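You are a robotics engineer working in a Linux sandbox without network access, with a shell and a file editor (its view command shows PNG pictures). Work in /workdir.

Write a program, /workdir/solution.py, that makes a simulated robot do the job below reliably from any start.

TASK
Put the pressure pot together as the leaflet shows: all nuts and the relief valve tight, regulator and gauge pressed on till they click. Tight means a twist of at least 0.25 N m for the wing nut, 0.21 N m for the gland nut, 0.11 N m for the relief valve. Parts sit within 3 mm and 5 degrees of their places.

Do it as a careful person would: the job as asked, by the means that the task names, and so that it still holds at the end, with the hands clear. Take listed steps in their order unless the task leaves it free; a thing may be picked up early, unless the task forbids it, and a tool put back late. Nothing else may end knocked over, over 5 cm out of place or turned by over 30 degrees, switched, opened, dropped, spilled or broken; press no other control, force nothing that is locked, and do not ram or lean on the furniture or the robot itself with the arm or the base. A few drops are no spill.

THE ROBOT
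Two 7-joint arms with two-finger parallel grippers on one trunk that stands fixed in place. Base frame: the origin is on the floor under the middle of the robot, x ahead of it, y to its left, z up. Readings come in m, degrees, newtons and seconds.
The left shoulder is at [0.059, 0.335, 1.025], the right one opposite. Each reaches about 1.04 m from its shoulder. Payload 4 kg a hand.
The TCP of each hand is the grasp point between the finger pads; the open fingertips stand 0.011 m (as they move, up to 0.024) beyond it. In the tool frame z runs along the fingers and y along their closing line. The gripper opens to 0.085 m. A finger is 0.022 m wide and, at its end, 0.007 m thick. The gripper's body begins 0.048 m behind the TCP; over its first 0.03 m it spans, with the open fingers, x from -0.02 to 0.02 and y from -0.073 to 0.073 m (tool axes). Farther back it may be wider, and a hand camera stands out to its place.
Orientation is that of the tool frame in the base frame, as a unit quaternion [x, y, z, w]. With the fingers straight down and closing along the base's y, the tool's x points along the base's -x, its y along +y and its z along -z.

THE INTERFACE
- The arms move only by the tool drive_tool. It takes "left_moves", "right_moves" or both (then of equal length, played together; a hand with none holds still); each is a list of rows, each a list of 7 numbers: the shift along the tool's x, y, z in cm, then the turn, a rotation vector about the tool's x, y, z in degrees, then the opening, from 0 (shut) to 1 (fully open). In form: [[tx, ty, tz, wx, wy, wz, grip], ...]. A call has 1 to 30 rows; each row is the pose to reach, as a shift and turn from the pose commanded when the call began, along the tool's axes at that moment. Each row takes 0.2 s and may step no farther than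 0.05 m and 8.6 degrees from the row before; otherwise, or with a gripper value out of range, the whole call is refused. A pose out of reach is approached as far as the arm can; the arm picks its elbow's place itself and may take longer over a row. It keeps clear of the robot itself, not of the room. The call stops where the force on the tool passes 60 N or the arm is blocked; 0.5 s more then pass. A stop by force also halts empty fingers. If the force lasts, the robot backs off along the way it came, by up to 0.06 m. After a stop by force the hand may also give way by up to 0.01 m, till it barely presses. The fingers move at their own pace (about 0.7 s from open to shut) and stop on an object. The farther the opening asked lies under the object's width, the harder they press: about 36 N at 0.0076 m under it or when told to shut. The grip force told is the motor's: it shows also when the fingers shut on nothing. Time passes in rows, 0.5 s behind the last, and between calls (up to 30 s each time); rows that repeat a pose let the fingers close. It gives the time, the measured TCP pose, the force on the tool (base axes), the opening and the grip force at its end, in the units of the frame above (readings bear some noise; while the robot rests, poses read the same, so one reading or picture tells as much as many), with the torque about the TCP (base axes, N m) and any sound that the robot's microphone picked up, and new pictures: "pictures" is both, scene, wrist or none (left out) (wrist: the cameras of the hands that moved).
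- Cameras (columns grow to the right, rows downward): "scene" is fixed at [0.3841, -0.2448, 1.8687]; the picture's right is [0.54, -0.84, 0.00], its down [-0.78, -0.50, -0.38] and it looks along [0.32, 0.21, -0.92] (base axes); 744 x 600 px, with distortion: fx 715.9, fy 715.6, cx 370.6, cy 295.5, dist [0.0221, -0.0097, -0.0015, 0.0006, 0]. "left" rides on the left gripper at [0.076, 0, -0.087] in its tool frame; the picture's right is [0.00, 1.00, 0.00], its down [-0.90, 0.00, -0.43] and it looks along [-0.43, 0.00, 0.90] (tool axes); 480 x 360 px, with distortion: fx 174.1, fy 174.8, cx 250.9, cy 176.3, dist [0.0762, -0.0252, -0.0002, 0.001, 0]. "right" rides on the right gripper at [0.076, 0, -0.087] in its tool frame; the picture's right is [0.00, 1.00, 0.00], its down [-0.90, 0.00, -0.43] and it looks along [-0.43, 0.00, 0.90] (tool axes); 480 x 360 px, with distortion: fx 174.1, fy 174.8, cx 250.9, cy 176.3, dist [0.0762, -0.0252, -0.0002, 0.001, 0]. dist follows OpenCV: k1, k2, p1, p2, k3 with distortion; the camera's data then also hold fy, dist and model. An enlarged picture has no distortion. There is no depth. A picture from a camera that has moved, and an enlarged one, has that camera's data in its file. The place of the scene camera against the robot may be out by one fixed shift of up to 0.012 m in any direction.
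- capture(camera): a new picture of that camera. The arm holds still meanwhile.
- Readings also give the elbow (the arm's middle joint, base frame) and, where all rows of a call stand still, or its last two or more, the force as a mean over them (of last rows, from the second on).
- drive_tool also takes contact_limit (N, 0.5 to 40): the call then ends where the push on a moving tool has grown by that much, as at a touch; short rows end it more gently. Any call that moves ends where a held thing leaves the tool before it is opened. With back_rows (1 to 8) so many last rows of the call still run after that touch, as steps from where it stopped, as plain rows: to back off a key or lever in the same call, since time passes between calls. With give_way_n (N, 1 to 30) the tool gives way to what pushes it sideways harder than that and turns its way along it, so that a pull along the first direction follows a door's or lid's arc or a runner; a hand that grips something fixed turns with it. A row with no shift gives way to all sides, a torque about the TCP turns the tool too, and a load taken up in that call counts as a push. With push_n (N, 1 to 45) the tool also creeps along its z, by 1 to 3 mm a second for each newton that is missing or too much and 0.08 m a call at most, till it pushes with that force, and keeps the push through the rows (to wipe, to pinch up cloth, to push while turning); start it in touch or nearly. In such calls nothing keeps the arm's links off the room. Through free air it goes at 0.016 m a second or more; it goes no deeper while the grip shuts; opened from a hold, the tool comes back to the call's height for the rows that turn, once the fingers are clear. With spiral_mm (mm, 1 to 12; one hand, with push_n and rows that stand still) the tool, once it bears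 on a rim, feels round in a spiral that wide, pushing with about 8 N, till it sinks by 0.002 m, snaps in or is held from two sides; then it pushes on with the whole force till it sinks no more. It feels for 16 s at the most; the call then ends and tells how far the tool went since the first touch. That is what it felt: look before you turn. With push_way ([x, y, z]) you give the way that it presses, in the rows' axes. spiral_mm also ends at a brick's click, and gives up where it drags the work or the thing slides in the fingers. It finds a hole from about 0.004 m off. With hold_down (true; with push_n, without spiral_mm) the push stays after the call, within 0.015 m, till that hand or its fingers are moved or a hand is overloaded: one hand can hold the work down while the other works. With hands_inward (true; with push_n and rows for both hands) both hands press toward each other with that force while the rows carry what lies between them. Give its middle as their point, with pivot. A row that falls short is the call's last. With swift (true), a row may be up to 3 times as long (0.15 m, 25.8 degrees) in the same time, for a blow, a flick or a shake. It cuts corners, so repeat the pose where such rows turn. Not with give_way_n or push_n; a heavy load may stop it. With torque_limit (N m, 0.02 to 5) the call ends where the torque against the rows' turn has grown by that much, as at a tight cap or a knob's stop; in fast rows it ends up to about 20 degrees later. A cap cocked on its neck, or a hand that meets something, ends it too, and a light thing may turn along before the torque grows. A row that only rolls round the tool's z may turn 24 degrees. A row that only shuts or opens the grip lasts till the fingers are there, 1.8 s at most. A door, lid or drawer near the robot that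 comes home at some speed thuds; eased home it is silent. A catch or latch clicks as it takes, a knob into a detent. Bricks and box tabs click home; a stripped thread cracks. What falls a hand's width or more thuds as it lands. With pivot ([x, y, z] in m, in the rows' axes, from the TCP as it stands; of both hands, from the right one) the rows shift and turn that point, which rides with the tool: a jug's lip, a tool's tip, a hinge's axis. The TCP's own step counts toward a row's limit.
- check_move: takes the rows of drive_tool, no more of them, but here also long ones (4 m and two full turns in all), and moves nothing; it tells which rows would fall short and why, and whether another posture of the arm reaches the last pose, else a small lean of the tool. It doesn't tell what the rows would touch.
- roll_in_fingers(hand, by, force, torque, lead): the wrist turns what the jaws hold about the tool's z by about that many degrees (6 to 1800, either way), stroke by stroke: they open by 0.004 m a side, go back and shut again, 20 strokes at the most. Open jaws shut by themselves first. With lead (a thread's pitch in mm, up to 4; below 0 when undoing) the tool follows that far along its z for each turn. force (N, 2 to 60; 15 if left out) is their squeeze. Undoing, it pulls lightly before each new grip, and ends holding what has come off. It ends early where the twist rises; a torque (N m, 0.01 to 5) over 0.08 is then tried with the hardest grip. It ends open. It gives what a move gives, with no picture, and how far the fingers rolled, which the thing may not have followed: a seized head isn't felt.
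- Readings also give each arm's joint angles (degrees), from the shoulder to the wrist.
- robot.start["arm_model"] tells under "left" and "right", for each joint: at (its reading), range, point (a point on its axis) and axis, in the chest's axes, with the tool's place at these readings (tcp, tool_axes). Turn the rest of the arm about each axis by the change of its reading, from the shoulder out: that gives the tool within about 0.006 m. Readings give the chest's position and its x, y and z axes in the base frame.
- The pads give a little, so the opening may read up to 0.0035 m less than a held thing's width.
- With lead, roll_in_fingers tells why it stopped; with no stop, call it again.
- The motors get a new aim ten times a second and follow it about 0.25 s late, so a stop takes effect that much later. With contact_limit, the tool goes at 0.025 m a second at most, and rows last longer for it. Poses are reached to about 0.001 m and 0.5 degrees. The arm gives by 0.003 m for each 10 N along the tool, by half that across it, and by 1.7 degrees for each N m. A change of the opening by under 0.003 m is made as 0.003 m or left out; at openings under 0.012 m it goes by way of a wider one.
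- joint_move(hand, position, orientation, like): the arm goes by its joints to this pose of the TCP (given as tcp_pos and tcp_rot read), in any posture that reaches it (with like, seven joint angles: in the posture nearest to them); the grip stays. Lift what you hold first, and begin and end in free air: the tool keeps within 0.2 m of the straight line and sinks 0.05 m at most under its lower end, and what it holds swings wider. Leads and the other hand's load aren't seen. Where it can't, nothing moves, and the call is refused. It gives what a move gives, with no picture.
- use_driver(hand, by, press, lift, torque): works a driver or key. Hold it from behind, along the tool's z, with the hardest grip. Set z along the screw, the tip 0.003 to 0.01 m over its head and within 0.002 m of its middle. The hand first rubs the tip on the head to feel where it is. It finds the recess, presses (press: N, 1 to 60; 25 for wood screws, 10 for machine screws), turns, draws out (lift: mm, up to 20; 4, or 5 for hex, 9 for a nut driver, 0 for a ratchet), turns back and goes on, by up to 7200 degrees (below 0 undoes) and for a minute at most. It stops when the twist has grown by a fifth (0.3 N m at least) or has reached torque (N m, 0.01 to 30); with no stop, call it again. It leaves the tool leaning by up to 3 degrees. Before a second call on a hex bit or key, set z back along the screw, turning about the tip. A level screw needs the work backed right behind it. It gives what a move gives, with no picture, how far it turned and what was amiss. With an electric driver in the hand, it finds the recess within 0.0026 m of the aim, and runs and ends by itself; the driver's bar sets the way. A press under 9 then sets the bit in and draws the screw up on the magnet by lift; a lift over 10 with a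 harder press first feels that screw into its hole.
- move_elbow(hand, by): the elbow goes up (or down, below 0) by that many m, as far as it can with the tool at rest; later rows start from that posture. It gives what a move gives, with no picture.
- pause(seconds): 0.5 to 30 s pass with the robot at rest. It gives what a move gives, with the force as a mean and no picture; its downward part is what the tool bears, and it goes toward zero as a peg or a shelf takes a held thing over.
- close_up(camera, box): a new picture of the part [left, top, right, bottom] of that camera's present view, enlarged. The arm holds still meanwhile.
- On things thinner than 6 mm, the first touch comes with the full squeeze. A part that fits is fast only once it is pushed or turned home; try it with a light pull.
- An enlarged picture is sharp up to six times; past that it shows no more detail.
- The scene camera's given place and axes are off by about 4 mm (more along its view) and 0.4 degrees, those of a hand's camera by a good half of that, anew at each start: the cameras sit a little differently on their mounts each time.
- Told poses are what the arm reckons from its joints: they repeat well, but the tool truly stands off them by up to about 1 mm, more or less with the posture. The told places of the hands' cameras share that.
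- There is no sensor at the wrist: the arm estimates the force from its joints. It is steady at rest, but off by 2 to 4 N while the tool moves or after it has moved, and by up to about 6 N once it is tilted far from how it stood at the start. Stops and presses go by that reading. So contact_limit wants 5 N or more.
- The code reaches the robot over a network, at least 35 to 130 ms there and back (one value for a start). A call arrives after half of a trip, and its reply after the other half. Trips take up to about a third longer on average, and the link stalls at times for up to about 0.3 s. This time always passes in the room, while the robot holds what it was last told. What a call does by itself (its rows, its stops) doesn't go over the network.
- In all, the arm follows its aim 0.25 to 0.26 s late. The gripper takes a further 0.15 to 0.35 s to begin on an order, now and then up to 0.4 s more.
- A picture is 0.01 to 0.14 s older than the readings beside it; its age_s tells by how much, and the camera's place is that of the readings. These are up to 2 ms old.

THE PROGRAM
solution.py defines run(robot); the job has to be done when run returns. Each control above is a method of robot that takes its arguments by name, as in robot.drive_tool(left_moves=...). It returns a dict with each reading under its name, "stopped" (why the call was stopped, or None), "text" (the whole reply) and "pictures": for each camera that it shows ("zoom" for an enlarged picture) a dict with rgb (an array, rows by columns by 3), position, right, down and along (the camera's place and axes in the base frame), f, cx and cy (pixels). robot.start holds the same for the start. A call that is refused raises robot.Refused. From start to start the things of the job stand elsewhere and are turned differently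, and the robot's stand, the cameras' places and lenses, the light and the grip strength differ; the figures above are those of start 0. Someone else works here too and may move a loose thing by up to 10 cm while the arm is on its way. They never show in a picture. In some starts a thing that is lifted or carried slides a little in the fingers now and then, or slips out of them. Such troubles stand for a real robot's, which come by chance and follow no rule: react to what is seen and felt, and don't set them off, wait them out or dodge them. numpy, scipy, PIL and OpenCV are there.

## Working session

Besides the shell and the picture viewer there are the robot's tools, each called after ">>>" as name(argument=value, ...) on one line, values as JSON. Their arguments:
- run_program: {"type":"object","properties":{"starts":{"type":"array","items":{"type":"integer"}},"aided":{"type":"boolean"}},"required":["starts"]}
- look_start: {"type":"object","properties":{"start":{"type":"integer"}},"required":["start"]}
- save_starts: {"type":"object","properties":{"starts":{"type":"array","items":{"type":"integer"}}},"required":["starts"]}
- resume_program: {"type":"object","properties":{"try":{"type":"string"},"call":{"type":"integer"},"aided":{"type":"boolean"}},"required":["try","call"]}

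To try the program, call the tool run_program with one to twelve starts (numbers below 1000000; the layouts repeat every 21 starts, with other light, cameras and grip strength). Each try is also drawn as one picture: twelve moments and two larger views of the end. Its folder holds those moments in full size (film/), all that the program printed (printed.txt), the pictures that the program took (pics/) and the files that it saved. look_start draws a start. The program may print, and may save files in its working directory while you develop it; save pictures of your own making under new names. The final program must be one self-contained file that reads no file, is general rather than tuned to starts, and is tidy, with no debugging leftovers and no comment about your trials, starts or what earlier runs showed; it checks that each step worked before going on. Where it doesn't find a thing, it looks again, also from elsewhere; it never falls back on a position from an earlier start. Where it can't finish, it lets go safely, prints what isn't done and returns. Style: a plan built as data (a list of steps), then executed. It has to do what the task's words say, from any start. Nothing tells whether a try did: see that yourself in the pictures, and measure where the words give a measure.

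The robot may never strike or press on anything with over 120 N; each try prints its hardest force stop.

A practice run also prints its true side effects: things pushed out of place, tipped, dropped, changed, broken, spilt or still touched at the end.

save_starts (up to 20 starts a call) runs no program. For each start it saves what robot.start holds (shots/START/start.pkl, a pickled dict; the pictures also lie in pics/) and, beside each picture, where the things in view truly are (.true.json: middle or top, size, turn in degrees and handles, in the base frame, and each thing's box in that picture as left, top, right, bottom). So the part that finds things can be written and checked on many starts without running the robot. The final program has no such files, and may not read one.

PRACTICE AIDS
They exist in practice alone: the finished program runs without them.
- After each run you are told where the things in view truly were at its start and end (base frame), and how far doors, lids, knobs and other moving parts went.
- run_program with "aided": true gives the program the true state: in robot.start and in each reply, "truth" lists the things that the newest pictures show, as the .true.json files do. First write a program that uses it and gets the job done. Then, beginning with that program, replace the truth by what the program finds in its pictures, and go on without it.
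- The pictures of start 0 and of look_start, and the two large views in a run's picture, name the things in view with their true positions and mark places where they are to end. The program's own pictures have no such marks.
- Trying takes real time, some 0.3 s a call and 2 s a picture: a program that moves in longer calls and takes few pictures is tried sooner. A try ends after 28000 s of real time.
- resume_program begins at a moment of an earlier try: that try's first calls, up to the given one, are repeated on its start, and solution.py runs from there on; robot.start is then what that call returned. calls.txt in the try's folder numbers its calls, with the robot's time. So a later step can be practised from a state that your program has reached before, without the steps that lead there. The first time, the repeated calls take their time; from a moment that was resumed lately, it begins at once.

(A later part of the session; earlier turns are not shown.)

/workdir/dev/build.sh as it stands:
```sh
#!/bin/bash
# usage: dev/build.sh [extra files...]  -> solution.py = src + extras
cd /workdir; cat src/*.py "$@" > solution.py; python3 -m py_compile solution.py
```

```bash
cd /workdir && bash dev/build.sh && cp solution.py dev/solution_054.py && rm -rf dev/src_054 && cp -r src dev/src_054 && wc solution.py && awk 'length>120' solution.py | wc -l && python3 -m pyflakes solution.py 2>&1 | head; grep -n "log(\|pickle\|open(\|truth" solution.py | head; sed -n 1,14p solution.py
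```

```text
  2171  13872 111402 solution.py
0
python3.13: No module named pyflakes
290:        self.cues = [np.log(r + g + b + 40) / 2, (r - g) / (r + g + 30), (b - r) / (b + r + 30),
291:                     (g - b) / (g + b + 30), np.log(np.maximum(b - 0.4 * np.abs(r - b), 0) + 13) / 2]
"""Puts the pressure pot together as its leaflet shows."""
import re
from contextlib import suppress
from dataclasses import dataclass, field
from functools import lru_cache
from itertools import product

import cv2
import numpy as np
from scipy.ndimage import gaussian_filter1d, map_coordinates
from scipy.spatial.transform import Rotation

MM = 0.001
UP = np.array([0.0, 0.0, 1.0])
```

>>> run_program(starts=[212,213,214,215,216,217,218,219,220,221,222,223])

```text
start 212: the program ran to its end; ended at 1604 s after 988 calls; force stops 0; side effects: none; picture: runs/054_start212/film.png
truly, at the start (base frame, m): pressure pot middle [0.684, -0.013, 0.803], turned -80.0 degrees; pot liner middle [0.776, -0.209, 0.787], turned -93.0 degrees; lid gasket middle [0.811, -0.389, 0.754], turned -100.0 degrees; pot lid middle [0.774, 0.227, 0.757], turned -79.0 degrees; pick-up tube middle [0.598, 0.385, 0.824], turned -104.0 degrees; clamp washer middle [0.555, -0.216, 0.758], turned -98.0 degrees; clamp washer middle [0.546, -0.281, 0.758], turned -98.0 degrees; clamp washer middle [0.537, -0.345, 0.758], turned -98.0 degrees; wing nut middle [0.609, -0.224, 0.758], turned -98.0 degrees; wing nut middle [0.6, -0.288, 0.758], turned -98.0 degrees; wing nut middle [0.591, -0.353, 0.758], turned -98.0 degrees; gland nut middle [0.583, 0.324, 0.756], turned -104.0 degrees; relief valve middle [0.571, 0.274, 0.766], turned -104.0 degrees; air regulator middle [0.559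, 0.226, 0.777], turned -104.0 degrees; air gauge middle [0.543, 0.162, 0.766], turned -104.0 degrees; nut board middle [0.574, -0.285, 0.748], turned -98.0 degrees
truly, at the end (base frame, m): pressure pot middle [0.581, -0.025, 0.803], turned -115.0 degrees; pot liner middle [0.581, -0.026, 0.792], turned 165.0 degrees; lid gasket middle [0.58, -0.025, 0.842], turned -156.0 degrees; pot lid middle [0.582, -0.025, 0.861], turned -115.0 degrees; pick-up tube middle [0.581, -0.024, 0.832], turned -145.0 degrees; clamp washer middle [0.657, -0.06, 0.852], turned -122.0 degrees; clamp washer middle [0.575, 0.058, 0.852], turned -95.0 degrees; clamp washer middle [0.513, -0.072, 0.852], turned -111.0 degrees; wing nut middle [0.657, -0.06, 0.864], turned 140.0 degrees; wing nut middle [0.574, 0.058, 0.864], turned -90.0 degrees; wing nut middle [0.513, -0.072, 0.864], turned -146.0 degrees; gland nut middle [0.582, -0.025, 0.878], turned -124.0 degrees; relief valve middle [0.54, -0.005, 0.876], turned -114.0 degrees; air regulator middle [0.622, 0.005, 0.887], turned -115.0 degrees; air gauge middle [0.587, -0.069, 0.876], turned -116.0 degrees; fittings block middle [0.569, 0.269, 0.762], turned -104.0 degrees
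the pressure pot is put together

start 213: the program ran to its end; ended at 1551 s after 857 calls; force stops 0; side effects: none; picture: runs/054_start213/film.png
truly, at the start (base frame, m): pressure pot middle [0.68, 0.002, 0.803], turned -86.0 degrees; pot liner middle [0.784, -0.181, 0.787], turned -91.0 degrees; lid gasket middle [0.773, -0.396, 0.754], turned -89.0 degrees; pot lid middle [0.773, 0.281, 0.757], turned -106.0 degrees; pick-up tube middle [0.587, 0.424, 0.824], turned -93.0 degrees; clamp washer middle [0.581, -0.189, 0.758], turned -85.0 degrees; clamp washer middle [0.587, -0.254, 0.758], turned -85.0 degrees; clamp washer middle [0.592, -0.319, 0.758], turned -85.0 degrees; wing nut middle [0.636, -0.185, 0.758], turned -85.0 degrees; wing nut middle [0.642, -0.249, 0.758], turned -85.0 degrees; wing nut middle [0.647, -0.314, 0.758], turned -85.0 degrees; gland nut middle [0.584, 0.361, 0.756], turned -93.0 degrees; relief valve middle [0.581, 0.309, 0.766], turned -93.0 degrees; air regulator middle [0.579, 0.261, 0.777], turned -93.0 degrees; air gauge middle [0.575, 0.194, 0.766], turned -93.0 degrees; fittings block middle [0.581, 0.304, 0.762], turned -93.0 degrees
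truly, at the end (base frame, m): pressure pot middle [0.566, -0.005, 0.803], turned -109.0 degrees; pot liner middle [0.566, -0.004, 0.792], turned -112.0 degrees; lid gasket middle [0.565, -0.004, 0.842], turned -91.0 degrees; pot lid middle [0.567, -0.005, 0.861], turned -109.0 degrees; pick-up tube middle [0.587, 0.424, 0.824], turned -93.0 degrees; clamp washer middle [0.645, -0.033, 0.852], turned -93.0 degrees; clamp washer middle [0.55, 0.077, 0.852], turned -84.0 degrees; clamp washer middle [0.503, -0.059, 0.852], turned -71.0 degrees; wing nut middle [0.644, -0.032, 0.864], turned 170.0 degrees; wing nut middle [0.551, 0.077, 0.864], turned -98.0 degrees; wing nut middle [0.683, -0.167, 0.75], turned 51.0 degrees; gland nut middle [0.584, 0.361, 0.756], turned -93.0 degrees; relief valve middle [0.581, 0.309, 0.766], turned -93.0 degrees; air regulator middle [0.579, 0.261, 0.777], turned -93.0 degrees; air gauge middle [0.575, 0.194, 0.766], turned -93.0 degrees; fittings block middle [0.581, 0.304, 0.762], turned -93.0 degrees
trouble: the wing nut slid in the fingers
trouble: the wing nut slid in the fingers
trouble: the wing nut slipped out of the fingers
trouble: the wing nut slid in the fingers
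trouble: the wing nut slipped out of the fingers
trouble: the fingers met something beside the wing nut
trouble: the fingers met something beside the wing nut
trouble: the fingers met something beside the wing nut
trouble: the fingers met something beside the wing nut
trouble: the fingers met something beside the wing nut
trouble: the fingers met something beside the wing nut
trouble: the fingers met something beside the wing nut
trouble: the fingers met something beside the wing nut
trouble: the fingers met something beside the wing nut
trouble: the fingers met something beside the wing nut
trouble: the fingers met something beside the wing nut
giving up: the fingers met something beside the wing nut
not done: wing nut, tube, gland nut, valve, gauge, regulator

start 214: the program ran to its end; ended at 1761 s after 1077 calls; force stops 0; side effects: none; picture: runs/054_start214/film.png
truly, at the start (base frame, m): pressure pot middle [0.679, -0.015, 0.803], turned -84.0 degrees; pot liner middle [0.783, -0.222, 0.787], turned -90.0 degrees; lid gasket middle [0.793, -0.406, 0.754], turned -92.0 degrees; pot lid middle [0.768, 0.297, 0.757], turned -83.0 degrees; pick-up tube middle [0.542, 0.419, 0.824], turned -81.0 degrees; clamp washer middle [0.587, -0.198, 0.758], turned -91.0 degrees; clamp washer middle [0.586, -0.263, 0.758], turned -91.0 degrees; clamp washer middle [0.586, -0.328, 0.758], turned -91.0 degrees; wing nut middle [0.642, -0.198, 0.758], turned -91.0 degrees; wing nut middle [0.641, -0.263, 0.758], turned -91.0 degrees; wing nut middle [0.641, -0.328, 0.758], turned -91.0 degrees; gland nut middle [0.552, 0.357, 0.756], turned -81.0 degrees; relief valve middle [0.56, 0.306, 0.766], turned -81.0 degrees; air regulator middle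 [0.567, 0.258, 0.777], turned -81.0 degrees; air gauge middle [0.577, 0.192, 0.766], turned -81.0 degrees; nut board middle [0.614, -0.263, 0.748], turned -91.0 degrees
truly, at the end (base frame, m): pressure pot middle [0.579, -0.017, 0.803], turned -109.0 degrees; pot liner middle [0.578, -0.017, 0.792], turned -36.0 degrees; lid gasket middle [0.577, -0.016, 0.842], turned -36.0 degrees; pot lid middle [0.579, -0.017, 0.861], turned -109.0 degrees; pick-up tube middle [0.579, -0.017, 0.832], turned -149.0 degrees; clamp washer middle [0.657, -0.044, 0.852], turned -94.0 degrees; clamp washer middle [0.563, 0.064, 0.852], turned -87.0 degrees; clamp washer middle [0.516, -0.071, 0.852], turned -96.0 degrees; wing nut middle [0.657, -0.044, 0.864], turned 177.0 degrees; wing nut middle [0.563, 0.065, 0.864], turned -116.0 degrees; wing nut middle [0.516, -0.071, 0.864], turned -161.0 degrees; gland nut middle [0.579, -0.017, 0.878], turned -19.0 degrees; relief valve middle [0.536, -0.002, 0.876], turned -25.0 degrees; air regulator middle [0.616, 0.017, 0.887], turned -108.0 degrees; air gauge middle [0.589, -0.061, 0.876], turned -110.0 degrees; fittings block middle [0.56, 0.301, 0.762], turned -81.0 degrees
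trouble: the gauge slid in the fingers
trouble: the gauge slid in the fingers
the pressure pot is put together

start 215: the program ran to its end; ended at 1734 s after 1063 calls; force stops 0; side effects: none; picture: runs/054_start215/film.png
truly, at the start (base frame, m): pressure pot middle [0.672, -0.011, 0.803], turned -89.0 degrees; pot liner middle [0.763, -0.197, 0.787], turned -95.0 degrees; lid gasket middle [0.779, -0.389, 0.754], turned -94.0 degrees; pot lid middle [0.826, 0.274, 0.757], turned -88.0 degrees; pick-up tube middle [0.637, 0.436, 0.824], turned -98.0 degrees; clamp washer middle [0.58, -0.198, 0.758], turned -94.0 degrees; clamp washer middle [0.576, -0.263, 0.758], turned -94.0 degrees; clamp washer middle [0.571, -0.328, 0.758], turned -94.0 degrees; wing nut middle [0.635, -0.202, 0.758], turned -94.0 degrees; wing nut middle [0.631, -0.267, 0.758], turned -94.0 degrees; wing nut middle [0.626, -0.332, 0.758], turned -94.0 degrees; gland nut middle [0.628, 0.373, 0.756], turned -98.0 degrees; relief valve middle [0.621, 0.322, 0.766], turned -98.0 degrees; air regulator middle [0.614, 0.274, 0.777], turned -98.0 degrees; air gauge middle [0.604, 0.208, 0.766], turned -98.0 degrees; nut board middle [0.604, -0.265, 0.748], turned -94.0 degrees
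truly, at the end (base frame, m): pressure pot middle [0.573, -0.009, 0.803], turned -110.0 degrees; pot liner middle [0.573, -0.011, 0.792], turned -24.0 degrees; lid gasket middle [0.571, -0.009, 0.842], turned -39.0 degrees; pot lid middle [0.573, -0.009, 0.861], turned -110.0 degrees; pick-up tube middle [0.573, -0.009, 0.832], turned -151.0 degrees; clamp washer middle [0.651, -0.038, 0.852], turned -96.0 degrees; clamp washer middle [0.559, 0.073, 0.852], turned -76.0 degrees; clamp washer middle [0.509, -0.062, 0.852], turned -92.0 degrees; wing nut middle [0.651, -0.038, 0.864], turned 170.0 degrees; wing nut middle [0.558, 0.072, 0.864], turned -101.0 degrees; wing nut middle [0.509, -0.063, 0.864], turned -147.0 degrees; gland nut middle [0.573, -0.009, 0.878], turned -111.0 degrees; relief valve middle [0.53, 0.007, 0.876], turned -104.0 degrees; air regulator middle [0.611, 0.024, 0.887], turned -108.0 degrees; air gauge middle [0.582, -0.053, 0.876], turned -111.0 degrees; fittings block middle [0.62, 0.317, 0.762], turned -98.0 degrees
trouble: the wing nut isn't where it was
trouble: the tube can't be made out in the fingers
trouble: the tube isn't where it was
trouble: the gauge slid in the fingers
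the pressure pot is put together

start 216: the program ran to its end; ended at 1590 s after 953 calls; force stops 0; side effects: none; picture: runs/054_start216/film.png
truly, at the start (base frame, m): pressure pot middle [0.692, -0.007, 0.803], turned -92.0 degrees; pot liner middle [0.755, -0.208, 0.787], turned -79.0 degrees; lid gasket middle [0.768, -0.389, 0.754], turned -99.0 degrees; pot lid middle [0.775, 0.247, 0.757], turned -69.0 degrees; pick-up tube middle [0.564, 0.419, 0.824], turned -82.0 degrees; clamp washer middle [0.527, -0.22, 0.758], turned -84.0 degrees; clamp washer middle [0.534, -0.284, 0.758], turned -84.0 degrees; clamp washer middle [0.54, -0.349, 0.758], turned -84.0 degrees; wing nut middle [0.582, -0.214, 0.758], turned -84.0 degrees; wing nut middle [0.588, -0.279, 0.758], turned -84.0 degrees; wing nut middle [0.595, -0.344, 0.758], turned -84.0 degrees; gland nut middle [0.573, 0.357, 0.756], turned -82.0 degrees; relief valve middle [0.58, 0.305, 0.766], turned -82.0 degrees; air regulator middle [0.587, 0.257, 0.777], turned -82.0 degrees; air gauge middle [0.597, 0.191, 0.766], turned -82.0 degrees; nut board middle [0.561, -0.282, 0.748], turned -84.0 degrees
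truly, at the end (base frame, m): pressure pot middle [0.58, 0.007, 0.803], turned -125.0 degrees; pot liner middle [0.58, 0.006, 0.792], turned -22.0 degrees; lid gasket middle [0.579, 0.007, 0.842], turned -120.0 degrees; pot lid middle [0.58, 0.007, 0.861], turned -125.0 degrees; pick-up tube middle [0.58, 0.007, 0.832], turned -147.0 degrees; clamp washer middle [0.648, -0.041, 0.852], turned -108.0 degrees; clamp washer middle [0.587, 0.089, 0.852], turned 159.0 degrees; clamp washer middle [0.505, -0.028, 0.852], turned -88.0 degrees; wing nut middle [0.648, -0.041, 0.864], turned 157.0 degrees; wing nut middle [0.586, 0.089, 0.864], turned -90.0 degrees; wing nut middle [0.504, -0.029, 0.864], turned 32.0 degrees; gland nut middle [0.58, 0.007, 0.878], turned -20.0 degrees; relief valve middle [0.542, 0.033, 0.876], turned -42.0 degrees; air regulator middle [0.625, 0.03, 0.887], turned -123.0 degrees; air gauge middle [0.578, -0.038, 0.876], turned -126.0 degrees; fittings block middle [0.581, 0.3, 0.762], turned -82.0 degrees
the pressure pot is put together

start 217: the program ran to its end; ended at 1704 s after 1007 calls; force stops 0; side effects: none; picture: runs/054_start217/film.png
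truly, at the start (base frame, m): pressure pot middle [0.755, 0.026, 0.803], turned -98.0 degrees; pot liner middle [0.746, -0.209, 0.787], turned -91.0 degrees; lid gasket middle [0.766, -0.397, 0.754], turned -107.0 degrees; pot lid middle [0.78, 0.272, 0.757], turned -95.0 degrees; pick-up tube middle [0.613, 0.431, 0.824], turned -97.0 degrees; clamp washer middle [0.552, -0.163, 0.758], turned -99.0 degrees; clamp washer middle [0.542, -0.228, 0.758], turned -99.0 degrees; clamp washer middle [0.531, -0.292, 0.758], turned -99.0 degrees; wing nut middle [0.607, -0.172, 0.758], turned -99.0 degrees; wing nut middle [0.596, -0.237, 0.758], turned -99.0 degrees; wing nut middle [0.585, -0.301, 0.758], turned -99.0 degrees; gland nut middle [0.605, 0.369, 0.756], turned -97.0 degrees; relief valve middle [0.598, 0.317, 0.766], turned -97.0 degrees; air regulator middle [0.592, 0.269, 0.777], turned -97.0 degrees; air gauge middle [0.583, 0.203, 0.766], turned -97.0 degrees; fittings block middle [0.597, 0.312, 0.762], turned -97.0 degrees
truly, at the end (base frame, m): pressure pot middle [0.544, -0.003, 0.803], turned -143.0 degrees; pot liner middle [0.543, -0.003, 0.792], turned -156.0 degrees; lid gasket middle [0.542, -0.003, 0.842], turned -144.0 degrees; pot lid middle [0.544, -0.003, 0.861], turned -143.0 degrees; pick-up tube middle [0.544, -0.003, 0.832], turned -150.0 degrees; clamp washer middle [0.594, -0.07, 0.852], turned -155.0 degrees; clamp washer middle [0.576, 0.073, 0.852], turned -121.0 degrees; clamp washer middle [0.461, -0.014, 0.852], turned -110.0 degrees; wing nut middle [0.594, -0.07, 0.864], turned 119.0 degrees; wing nut middle [0.576, 0.073, 0.864], turned -83.0 degrees; wing nut middle [0.461, -0.014, 0.864], turned -124.0 degrees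; gland nut middle [0.544, -0.003, 0.878], turned -112.0 degrees; relief valve middle [0.516, 0.034, 0.876], turned -135.0 degrees; air regulator middle [0.594, 0.005, 0.887], turned -142.0 degrees; air gauge middle [0.528, -0.045, 0.876], turned -144.0 degrees; fittings block middle [0.597, 0.312, 0.762], turned -97.0 degrees
the pressure pot is put together

start 218: the program ran to its end; ended at 1802 s after 1072 calls; force stops 0; side effects: none; picture: runs/054_start218/film.png
truly, at the start (base frame, m): pressure pot middle [0.743, -0.023, 0.803], turned -87.0 degrees; pot liner middle [0.768, -0.204, 0.787], turned -87.0 degrees; lid gasket middle [0.787, -0.411, 0.754], turned -67.0 degrees; pot lid middle [0.747, 0.299, 0.757], turned -93.0 degrees; pick-up tube middle [0.579, 0.296, 0.824], turned -92.0 degrees; clamp washer middle [0.527, -0.168, 0.758], turned -88.0 degrees; clamp washer middle [0.529, -0.233, 0.758], turned -88.0 degrees; clamp washer middle [0.531, -0.298, 0.758], turned -88.0 degrees; wing nut middle [0.582, -0.166, 0.758], turned -88.0 degrees; wing nut middle [0.584, -0.231, 0.758], turned -88.0 degrees; wing nut middle [0.586, -0.296, 0.758], turned -88.0 degrees; gland nut middle [0.576, 0.233, 0.756], turned -92.0 degrees; relief valve middle [0.574, 0.181, 0.766], turned -92.0 degrees; air regulator middle [0.572, 0.132, 0.777], turned -92.0 degrees; air gauge middle [0.569, 0.066, 0.766], turned -92.0 degrees; nut board middle [0.557, -0.232, 0.748], turned -88.0 degrees
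truly, at the end (base frame, m): pressure pot middle [0.655, -0.043, 0.803], turned -99.0 degrees; pot liner middle [0.655, -0.044, 0.792], turned -79.0 degrees; lid gasket middle [0.654, -0.043, 0.842], turned -16.0 degrees; pot lid middle [0.655, -0.043, 0.861], turned -99.0 degrees; pick-up tube middle [0.655, -0.042, 0.832], turned -131.0 degrees; clamp washer middle [0.737, -0.056, 0.852], turned -96.0 degrees; clamp washer middle [0.625, 0.035, 0.852], turned -76.0 degrees; clamp washer middle [0.603, -0.107, 0.852], turned -60.0 degrees; wing nut middle [0.737, -0.055, 0.864], turned -163.0 degrees; wing nut middle [0.625, 0.035, 0.864], turned -106.0 degrees; wing nut middle [0.603, -0.108, 0.864], turned -154.0 degrees; gland nut middle [0.655, -0.043, 0.878], turned -5.0 degrees; relief valve middle [0.61, -0.036, 0.876], turned -12.0 degrees; air regulator middle [0.686, -0.003, 0.887], turned -98.0 degrees; air gauge middle [0.673, -0.084, 0.876], turned -99.0 degrees; nut board middle [0.557, -0.232, 0.748], turned -88.0 degrees
trouble: the liner isn't where it was
the pressure pot is put together

start 219: the program ran to its end; ended at 1681 s after 1039 calls; force stops 0; side effects: none; picture: runs/054_start219/film.png
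truly, at the start (base frame, m): pressure pot middle [0.694, -0.022, 0.803], turned -97.0 degrees; pot liner middle [0.809, -0.222, 0.787], turned -91.0 degrees; lid gasket middle [0.773, -0.397, 0.754], turned -96.0 degrees; pot lid middle [0.77, 0.244, 0.757], turned -91.0 degrees; pick-up tube middle [0.569, 0.377, 0.824], turned -87.0 degrees; clamp washer middle [0.579, -0.189, 0.758], turned -102.0 degrees; clamp washer middle [0.566, -0.253, 0.758], turned -102.0 degrees; clamp washer middle [0.553, -0.316, 0.758], turned -102.0 degrees; wing nut middle [0.633, -0.2, 0.758], turned -102.0 degrees; wing nut middle [0.62, -0.264, 0.758], turned -102.0 degrees; wing nut middle [0.607, -0.327, 0.758], turned -102.0 degrees; gland nut middle [0.573, 0.314, 0.756], turned -87.0 degrees; relief valve middle [0.576, 0.262, 0.766], turned -87.0 degrees; air regulator middle [0.578, 0.214, 0.777], turned -87.0 degrees; air gauge middle [0.582, 0.148, 0.766], turned -87.0 degrees; nut board middle [0.593, -0.258, 0.748], turned -102.0 degrees
truly, at the end (base frame, m): pressure pot middle [0.565, 0.007, 0.803], turned -137.0 degrees; pot liner middle [0.565, 0.008, 0.792], turned -104.0 degrees; lid gasket middle [0.565, 0.008, 0.842], turned -128.0 degrees; pot lid middle [0.565, 0.006, 0.861], turned -137.0 degrees; pick-up tube middle [0.565, 0.006, 0.832], turned -133.0 degrees; clamp washer middle [0.622, -0.053, 0.852], turned -131.0 degrees; clamp washer middle [0.589, 0.086, 0.852], turned 107.0 degrees; clamp washer middle [0.485, -0.012, 0.852], turned -106.0 degrees; wing nut middle [0.622, -0.053, 0.864], turned 146.0 degrees; wing nut middle [0.589, 0.087, 0.864], turned -105.0 degrees; wing nut middle [0.484, -0.012, 0.864], turned -116.0 degrees; gland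 nut middle [0.565, 0.006, 0.878], turned -21.0 degrees; relief valve middle [0.534, 0.04, 0.876], turned -58.0 degrees; air regulator middle [0.614, 0.019, 0.887], turned -135.0 degrees; air gauge middle [0.554, -0.037, 0.876], turned -137.0 degrees; fittings block middle [0.576, 0.257, 0.762], turned -87.0 degrees
trouble: the gauge slid in the fingers
trouble: the gauge slid in the fingers
trouble: the regulator slid in the fingers
the pressure pot is put together

start 220: the program ran to its end; ended at 1730 s after 1057 calls; force stops 0; side effects: none; picture: runs/054_start220/film.png
truly, at the start (base frame, m): pressure pot middle [0.753, 0.031, 0.803], turned -83.0 degrees; pot liner middle [0.754, -0.217, 0.787], turned -90.0 degrees; lid gasket middle [0.797, -0.394, 0.754], turned -94.0 degrees; pot lid middle [0.763, 0.289, 0.757], turned -91.0 degrees; pick-up tube middle [0.546, 0.333, 0.824], turned -91.0 degrees; clamp washer middle [0.577, -0.196, 0.758], turned -88.0 degrees; clamp washer middle [0.58, -0.261, 0.758], turned -88.0 degrees; clamp washer middle [0.582, -0.326, 0.758], turned -88.0 degrees; wing nut middle [0.632, -0.194, 0.758], turned -88.0 degrees; wing nut middle [0.635, -0.259, 0.758], turned -88.0 degrees; wing nut middle [0.637, -0.324, 0.758], turned -88.0 degrees; gland nut middle [0.544, 0.27, 0.756], turned -91.0 degrees; relief valve middle [0.543, 0.218, 0.766], turned -91.0 degrees; air regulator middle [0.542, 0.169, 0.777], turned -91.0 degrees; air gauge middle [0.54, 0.103, 0.766], turned -91.0 degrees; fittings block middle [0.543, 0.213, 0.762], turned -91.0 degrees
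truly, at the end (base frame, m): pressure pot middle [0.575, -0.028, 0.803], turned -99.0 degrees; pot liner middle [0.575, -0.029, 0.792], turned -40.0 degrees; lid gasket middle [0.573, -0.028, 0.842], turned -28.0 degrees; pot lid middle [0.574, -0.028, 0.861], turned -99.0 degrees; pick-up tube middle [0.574, -0.027, 0.832], turned -131.0 degrees; clamp washer middle [0.657, -0.041, 0.852], turned -98.0 degrees; clamp washer middle [0.545, 0.049, 0.852], turned -120.0 degrees; clamp washer middle [0.523, -0.093, 0.852], turned -82.0 degrees; wing nut middle [0.657, -0.041, 0.864], turned 160.0 degrees; wing nut middle [0.545, 0.049, 0.864], turned -77.0 degrees; wing nut middle [0.522, -0.093, 0.864], turned 45.0 degrees; gland nut middle [0.574, -0.028, 0.878], turned -20.0 degrees; relief valve middle [0.529, -0.02, 0.876], turned -11.0 degrees; air regulator middle [0.605, 0.013, 0.887], turned -97.0 degrees; air gauge middle [0.592, -0.069, 0.876], turned -100.0 degrees; fittings block middle [0.543, 0.213, 0.762], turned -91.0 degrees
trouble: the washer slipped out of the fingers
the pressure pot is put together

start 221: the program ran to its end; ended at 1738 s after 1084 calls; force stops 0; side effects: none; picture: runs/054_start221/film.png
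truly, at the start (base frame, m): pressure pot middle [0.674, -0.008, 0.803], turned -81.0 degrees; pot liner middle [0.768, -0.219, 0.787], turned -93.0 degrees; lid gasket middle [0.77, -0.38, 0.754], turned -90.0 degrees; pot lid middle [0.771, 0.297, 0.757], turned -67.0 degrees; pick-up tube middle [0.567, 0.395, 0.824], turned -94.0 degrees; clamp washer middle [0.579, -0.218, 0.758], turned -85.0 degrees; clamp washer middle [0.584, -0.282, 0.758], turned -85.0 degrees; clamp washer middle [0.589, -0.347, 0.758], turned -85.0 degrees; wing nut middle [0.634, -0.213, 0.758], turned -85.0 degrees; wing nut middle [0.639, -0.278, 0.758], turned -85.0 degrees; wing nut middle [0.644, -0.343, 0.758], turned -85.0 degrees; gland nut middle [0.563, 0.332, 0.756], turned -94.0 degrees; relief valve middle [0.56, 0.28, 0.766], turned -94.0 degrees; air regulator middle [0.557, 0.232, 0.777], turned -94.0 degrees; air gauge middle [0.552, 0.165, 0.766], turned -94.0 degrees; nut board middle [0.612, -0.28, 0.748], turned -85.0 degrees
truly, at the end (base frame, m): pressure pot middle [0.565, -0.023, 0.803], turned -115.0 degrees; pot liner middle [0.564, -0.024, 0.792], turned -44.0 degrees; lid gasket middle [0.565, -0.023, 0.842], turned -98.0 degrees; pot lid middle [0.566, -0.023, 0.861], turned -115.0 degrees; pick-up tube middle [0.565, -0.023, 0.832], turned -134.0 degrees; clamp washer middle [0.641, -0.059, 0.852], turned -98.0 degrees; clamp washer middle [0.559, 0.059, 0.852], turned -78.0 degrees; clamp washer middle [0.498, -0.071, 0.852], turned -94.0 degrees; wing nut middle [0.641, -0.058, 0.864], turned -12.0 degrees; wing nut middle [0.558, 0.059, 0.864], turned -113.0 degrees; wing nut middle [0.497, -0.071, 0.864], turned 25.0 degrees; gland nut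 middle [0.566, -0.023, 0.878], turned -112.0 degrees; relief valve middle [0.524, -0.004, 0.876], turned -104.0 degrees; air regulator middle [0.606, 0.007, 0.887], turned -114.0 degrees; air gauge middle [0.571, -0.068, 0.876], turned -116.0 degrees; nut board middle [0.612, -0.28, 0.748], turned -85.0 degrees
trouble: the wing nut slipped out of the fingers
trouble: the valve slid in the fingers
trouble: the regulator slid in the fingers
the pressure pot is put together

start 222: the program ran to its end; ended at 1640 s after 961 calls; force stops 0; side effects: none; picture: runs/054_start222/film.png
truly, at the start (base frame, m): pressure pot middle [0.744, -0.01, 0.803], turned -76.0 degrees; pot liner middle [0.716, -0.213, 0.787], turned -100.0 degrees; lid gasket middle [0.764, -0.394, 0.754], turned -80.0 degrees; pot lid middle [0.768, 0.259, 0.757], turned -86.0 degrees; pick-up tube middle [0.554, 0.366, 0.824], turned -92.0 degrees; clamp washer middle [0.528, -0.219, 0.758], turned -84.0 degrees; clamp washer middle [0.536, -0.284, 0.758], turned -84.0 degrees; clamp washer middle [0.543, -0.349, 0.758], turned -84.0 degrees; wing nut middle [0.583, -0.213, 0.758], turned -84.0 degrees; wing nut middle [0.59, -0.278, 0.758], turned -84.0 degrees; wing nut middle [0.598, -0.342, 0.758], turned -84.0 degrees; gland nut middle [0.552, 0.303, 0.756], turned -92.0 degrees; relief valve middle [0.551, 0.251, 0.766], turned -92.0 degrees; air regulator middle [0.549, 0.203, 0.777], turned -92.0 degrees; air gauge middle [0.547, 0.136, 0.766], turned -92.0 degrees; fittings block middle [0.55, 0.246, 0.762], turned -92.0 degrees
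truly, at the end (base frame, m): pressure pot middle [0.574, -0.014, 0.803], turned -108.0 degrees; pot liner middle [0.573, -0.014, 0.792], turned -105.0 degrees; lid gasket middle [0.573, -0.014, 0.842], turned -53.0 degrees; pot lid middle [0.575, -0.015, 0.861], turned -108.0 degrees; pick-up tube middle [0.574, -0.015, 0.832], turned -140.0 degrees; clamp washer middle [0.654, -0.04, 0.852], turned -105.0 degrees; clamp washer middle [0.556, 0.067, 0.852], turned -73.0 degrees; clamp washer middle [0.513, -0.07, 0.852], turned -91.0 degrees; wing nut middle [0.653, -0.04, 0.864], turned 160.0 degrees; wing nut middle [0.557, 0.067, 0.864], turned 93.0 degrees; wing nut middle [0.513, -0.07, 0.864], turned 38.0 degrees; gland nut middle [0.575, -0.015, 0.878], turned -12.0 degrees; relief valve middle [0.531, -0.001, 0.876], turned -19.0 degrees; air regulator middle [0.611, 0.02, 0.887], turned -106.0 degrees; air gauge middle [0.586, -0.058, 0.876], turned -108.0 degrees; fittings block middle [0.55, 0.246, 0.762], turned -92.0 degrees
the pressure pot is put together

start 223: the program ran to its end; ended at 1780 s after 1051 calls; force stops 0; side effects: none; picture: runs/054_start223/film.png
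truly, at the start (base frame, m): pressure pot middle [0.748, -0.004, 0.803], turned -84.0 degrees; pot liner middle [0.784, -0.206, 0.787], turned -117.0 degrees; lid gasket middle [0.722, -0.424, 0.754], turned -92.0 degrees; pot lid middle [0.762, 0.254, 0.757], turned -94.0 degrees; pick-up tube middle [0.575, 0.328, 0.824], turned -93.0 degrees; clamp washer middle [0.542, -0.183, 0.758], turned -92.0 degrees; clamp washer middle [0.539, -0.248, 0.758], turned -92.0 degrees; clamp washer middle [0.537, -0.313, 0.758], turned -92.0 degrees; wing nut middle [0.597, -0.186, 0.758], turned -92.0 degrees; wing nut middle [0.594, -0.251, 0.758], turned -92.0 degrees; wing nut middle [0.591, -0.316, 0.758], turned -92.0 degrees; gland nut middle [0.572, 0.265, 0.756], turned -93.0 degrees; relief valve middle [0.569, 0.213, 0.766], turned -93.0 degrees; air regulator middle [0.567, 0.165, 0.777], turned -93.0 degrees; air gauge middle [0.564, 0.098, 0.766], turned -93.0 degrees; nut board middle [0.567, -0.249, 0.748], turned -92.0 degrees
truly, at the end (base frame, m): pressure pot middle [0.659, -0.015, 0.803], turned -129.0 degrees; pot liner middle [0.659, -0.014, 0.792], turned -156.0 degrees; lid gasket middle [0.658, -0.014, 0.842], turned -105.0 degrees; pot lid middle [0.659, -0.015, 0.861], turned -129.0 degrees; pick-up tube middle [0.659, -0.015, 0.832], turned -131.0 degrees; clamp washer middle [0.723, -0.067, 0.852], turned -132.0 degrees; clamp washer middle [0.671, 0.067, 0.852], turned 123.0 degrees; clamp washer middle [0.582, -0.045, 0.852], turned -146.0 degrees; wing nut middle [0.724, -0.066, 0.864], turned 141.0 degrees; wing nut middle [0.671, 0.067, 0.864], turned 113.0 degrees; wing nut middle [0.581, -0.045, 0.864], turned -135.0 degrees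; gland nut middle [0.659, -0.015, 0.878], turned -64.0 degrees; relief valve middle [0.623, 0.013, 0.876], turned -41.0 degrees; air regulator middle [0.706, 0.005, 0.887], turned -128.0 degrees; air gauge middle [0.654, -0.06, 0.876], turned -129.0 degrees; fittings block middle [0.569, 0.209, 0.762], turned -93.0 degrees
trouble: the washer slid in the fingers
trouble: the wing nut isn't where it was
trouble: the gland nut slipped out of the fingers
the pressure pot is put together
```

```bash
cd /workdir && cmp solution.py dev/solution_054.py && echo same && ls runs/054_start213 && wc -l runs/054_start213/calls.txt && ls runs/054_start213/pics | tail -5 && ls runs/054_start213/pics | wc -l && tail -45 runs/054_start213/calls.txt | cut -c1-200
```

```text
same
calls.txt
film
film.png
pics
printed.txt
solution.py
857 runs/054_start213/calls.txt
909_zoom.png
912_zoom.json
912_zoom.png
915_zoom.json
915_zoom.png
402
813 1456.9 s close_up
814 1461.7 s drive_tool
815 1462.8 s pause
816 1462.9 s close_up
817 1466.3 s drive_tool
818 1467.3 s pause
819 1467.4 s close_up
820 1472.2 s drive_tool
821 1473.8 s drive_tool
822 1474.8 s pause
823 1474.9 s close_up
824 1490.3 s drive_tool
825 1493.3 s drive_tool
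826 1494.4 s pause
827 1494.5 s close_up
828 1496.4 s drive_tool
829 1497.5 s pause
830 1497.5 s close_up
831 1499.3 s drive_tool
832 1500.1 s drive_tool
833 1501.8 s drive_tool
834 1506.6 s drive_tool
835 1507.4 s drive_tool
836 1508.5 s pause
837 1508.5 s close_up
838 1513.3 s drive_tool
839 1514.4 s pause
840 1514.5 s close_up
841 1517.8 s drive_tool
842 1518.9 s pause
843 1519.0 s close_up
844 1523.8 s drive_tool
845 1525.4 s drive_tool
846 1526.4 s pause
847 1526.5 s close_up
848 1539.3 s drive_tool
849 1540.4 s pause
850 1540.5 s close_up
851 1542.7 s drive_tool
852 1543.7 s pause
853 1543.8 s close_up
854 1545.5 s drive_tool
855 1546.3 s drive_tool
856 1548.1 s drive_tool
857 1551.4 s drive_tool
```

View /workdir/runs/054_start213/film.png

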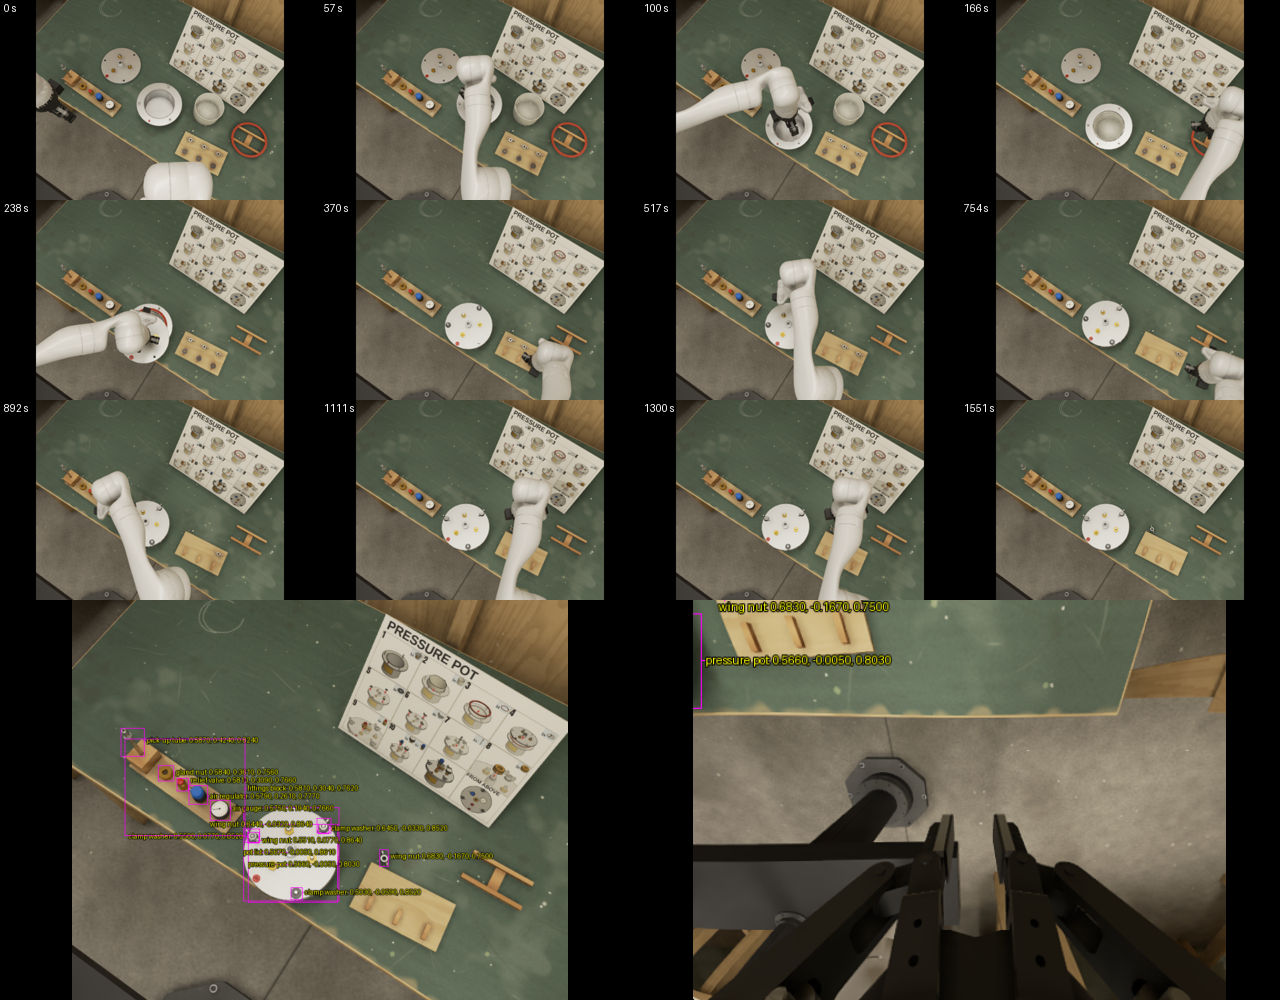

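```bash
cd /workdir; cmp solution.py dev/solution_054.py && echo same; wc solution.py; awk 'length>120' solution.py | wc -l; ls src; grep -n "cramped" -n solution.py
```

```text
same
  2171  13872 111402 solution.py
0
10_head.py
20_shapes.py
30_vision.py
40_hand.py
50_plan.py
60_bench.py
70_crew.py
75_job.py
80_run.py
1665:    cramped: bool = False                            # it can't be taken where it stands the way it is to be fitted
1803:        work.cramped = room < (-1.5 if planner == self.bench.best_grasp else -5) * MM
1804:        if work.cramped:
1854:        """Takes a part the way it is to be fitted. Lying or cramped, any but the tube is first stood in the open."""
1856:        if part.pose.tilt > UPRIGHT or work.cramped:
```

```bash
cd /workdir; cat runs/054_start213/printed.txt | head -80
```

```text
trouble: the wing nut slid in the fingers
trouble: the wing nut slid in the fingers
trouble: the wing nut slipped out of the fingers
trouble: the wing nut slid in the fingers
trouble: the wing nut slipped out of the fingers
trouble: the fingers met something beside the wing nut
trouble: the fingers met something beside the wing nut
trouble: the fingers met something beside the wing nut
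trouble: the fingers met something beside the wing nut
trouble: the fingers met something beside the wing nut
trouble: the fingers met something beside the wing nut
trouble: the fingers met something beside the wing nut
trouble: the fingers met something beside the wing nut
trouble: the fingers met something beside the wing nut
trouble: the fingers met something beside the wing nut
trouble: the fingers met something beside the wing nut
giving up: the fingers met something beside the wing nut
not done: wing nut, tube, gland nut, valve, gauge, regulator
```

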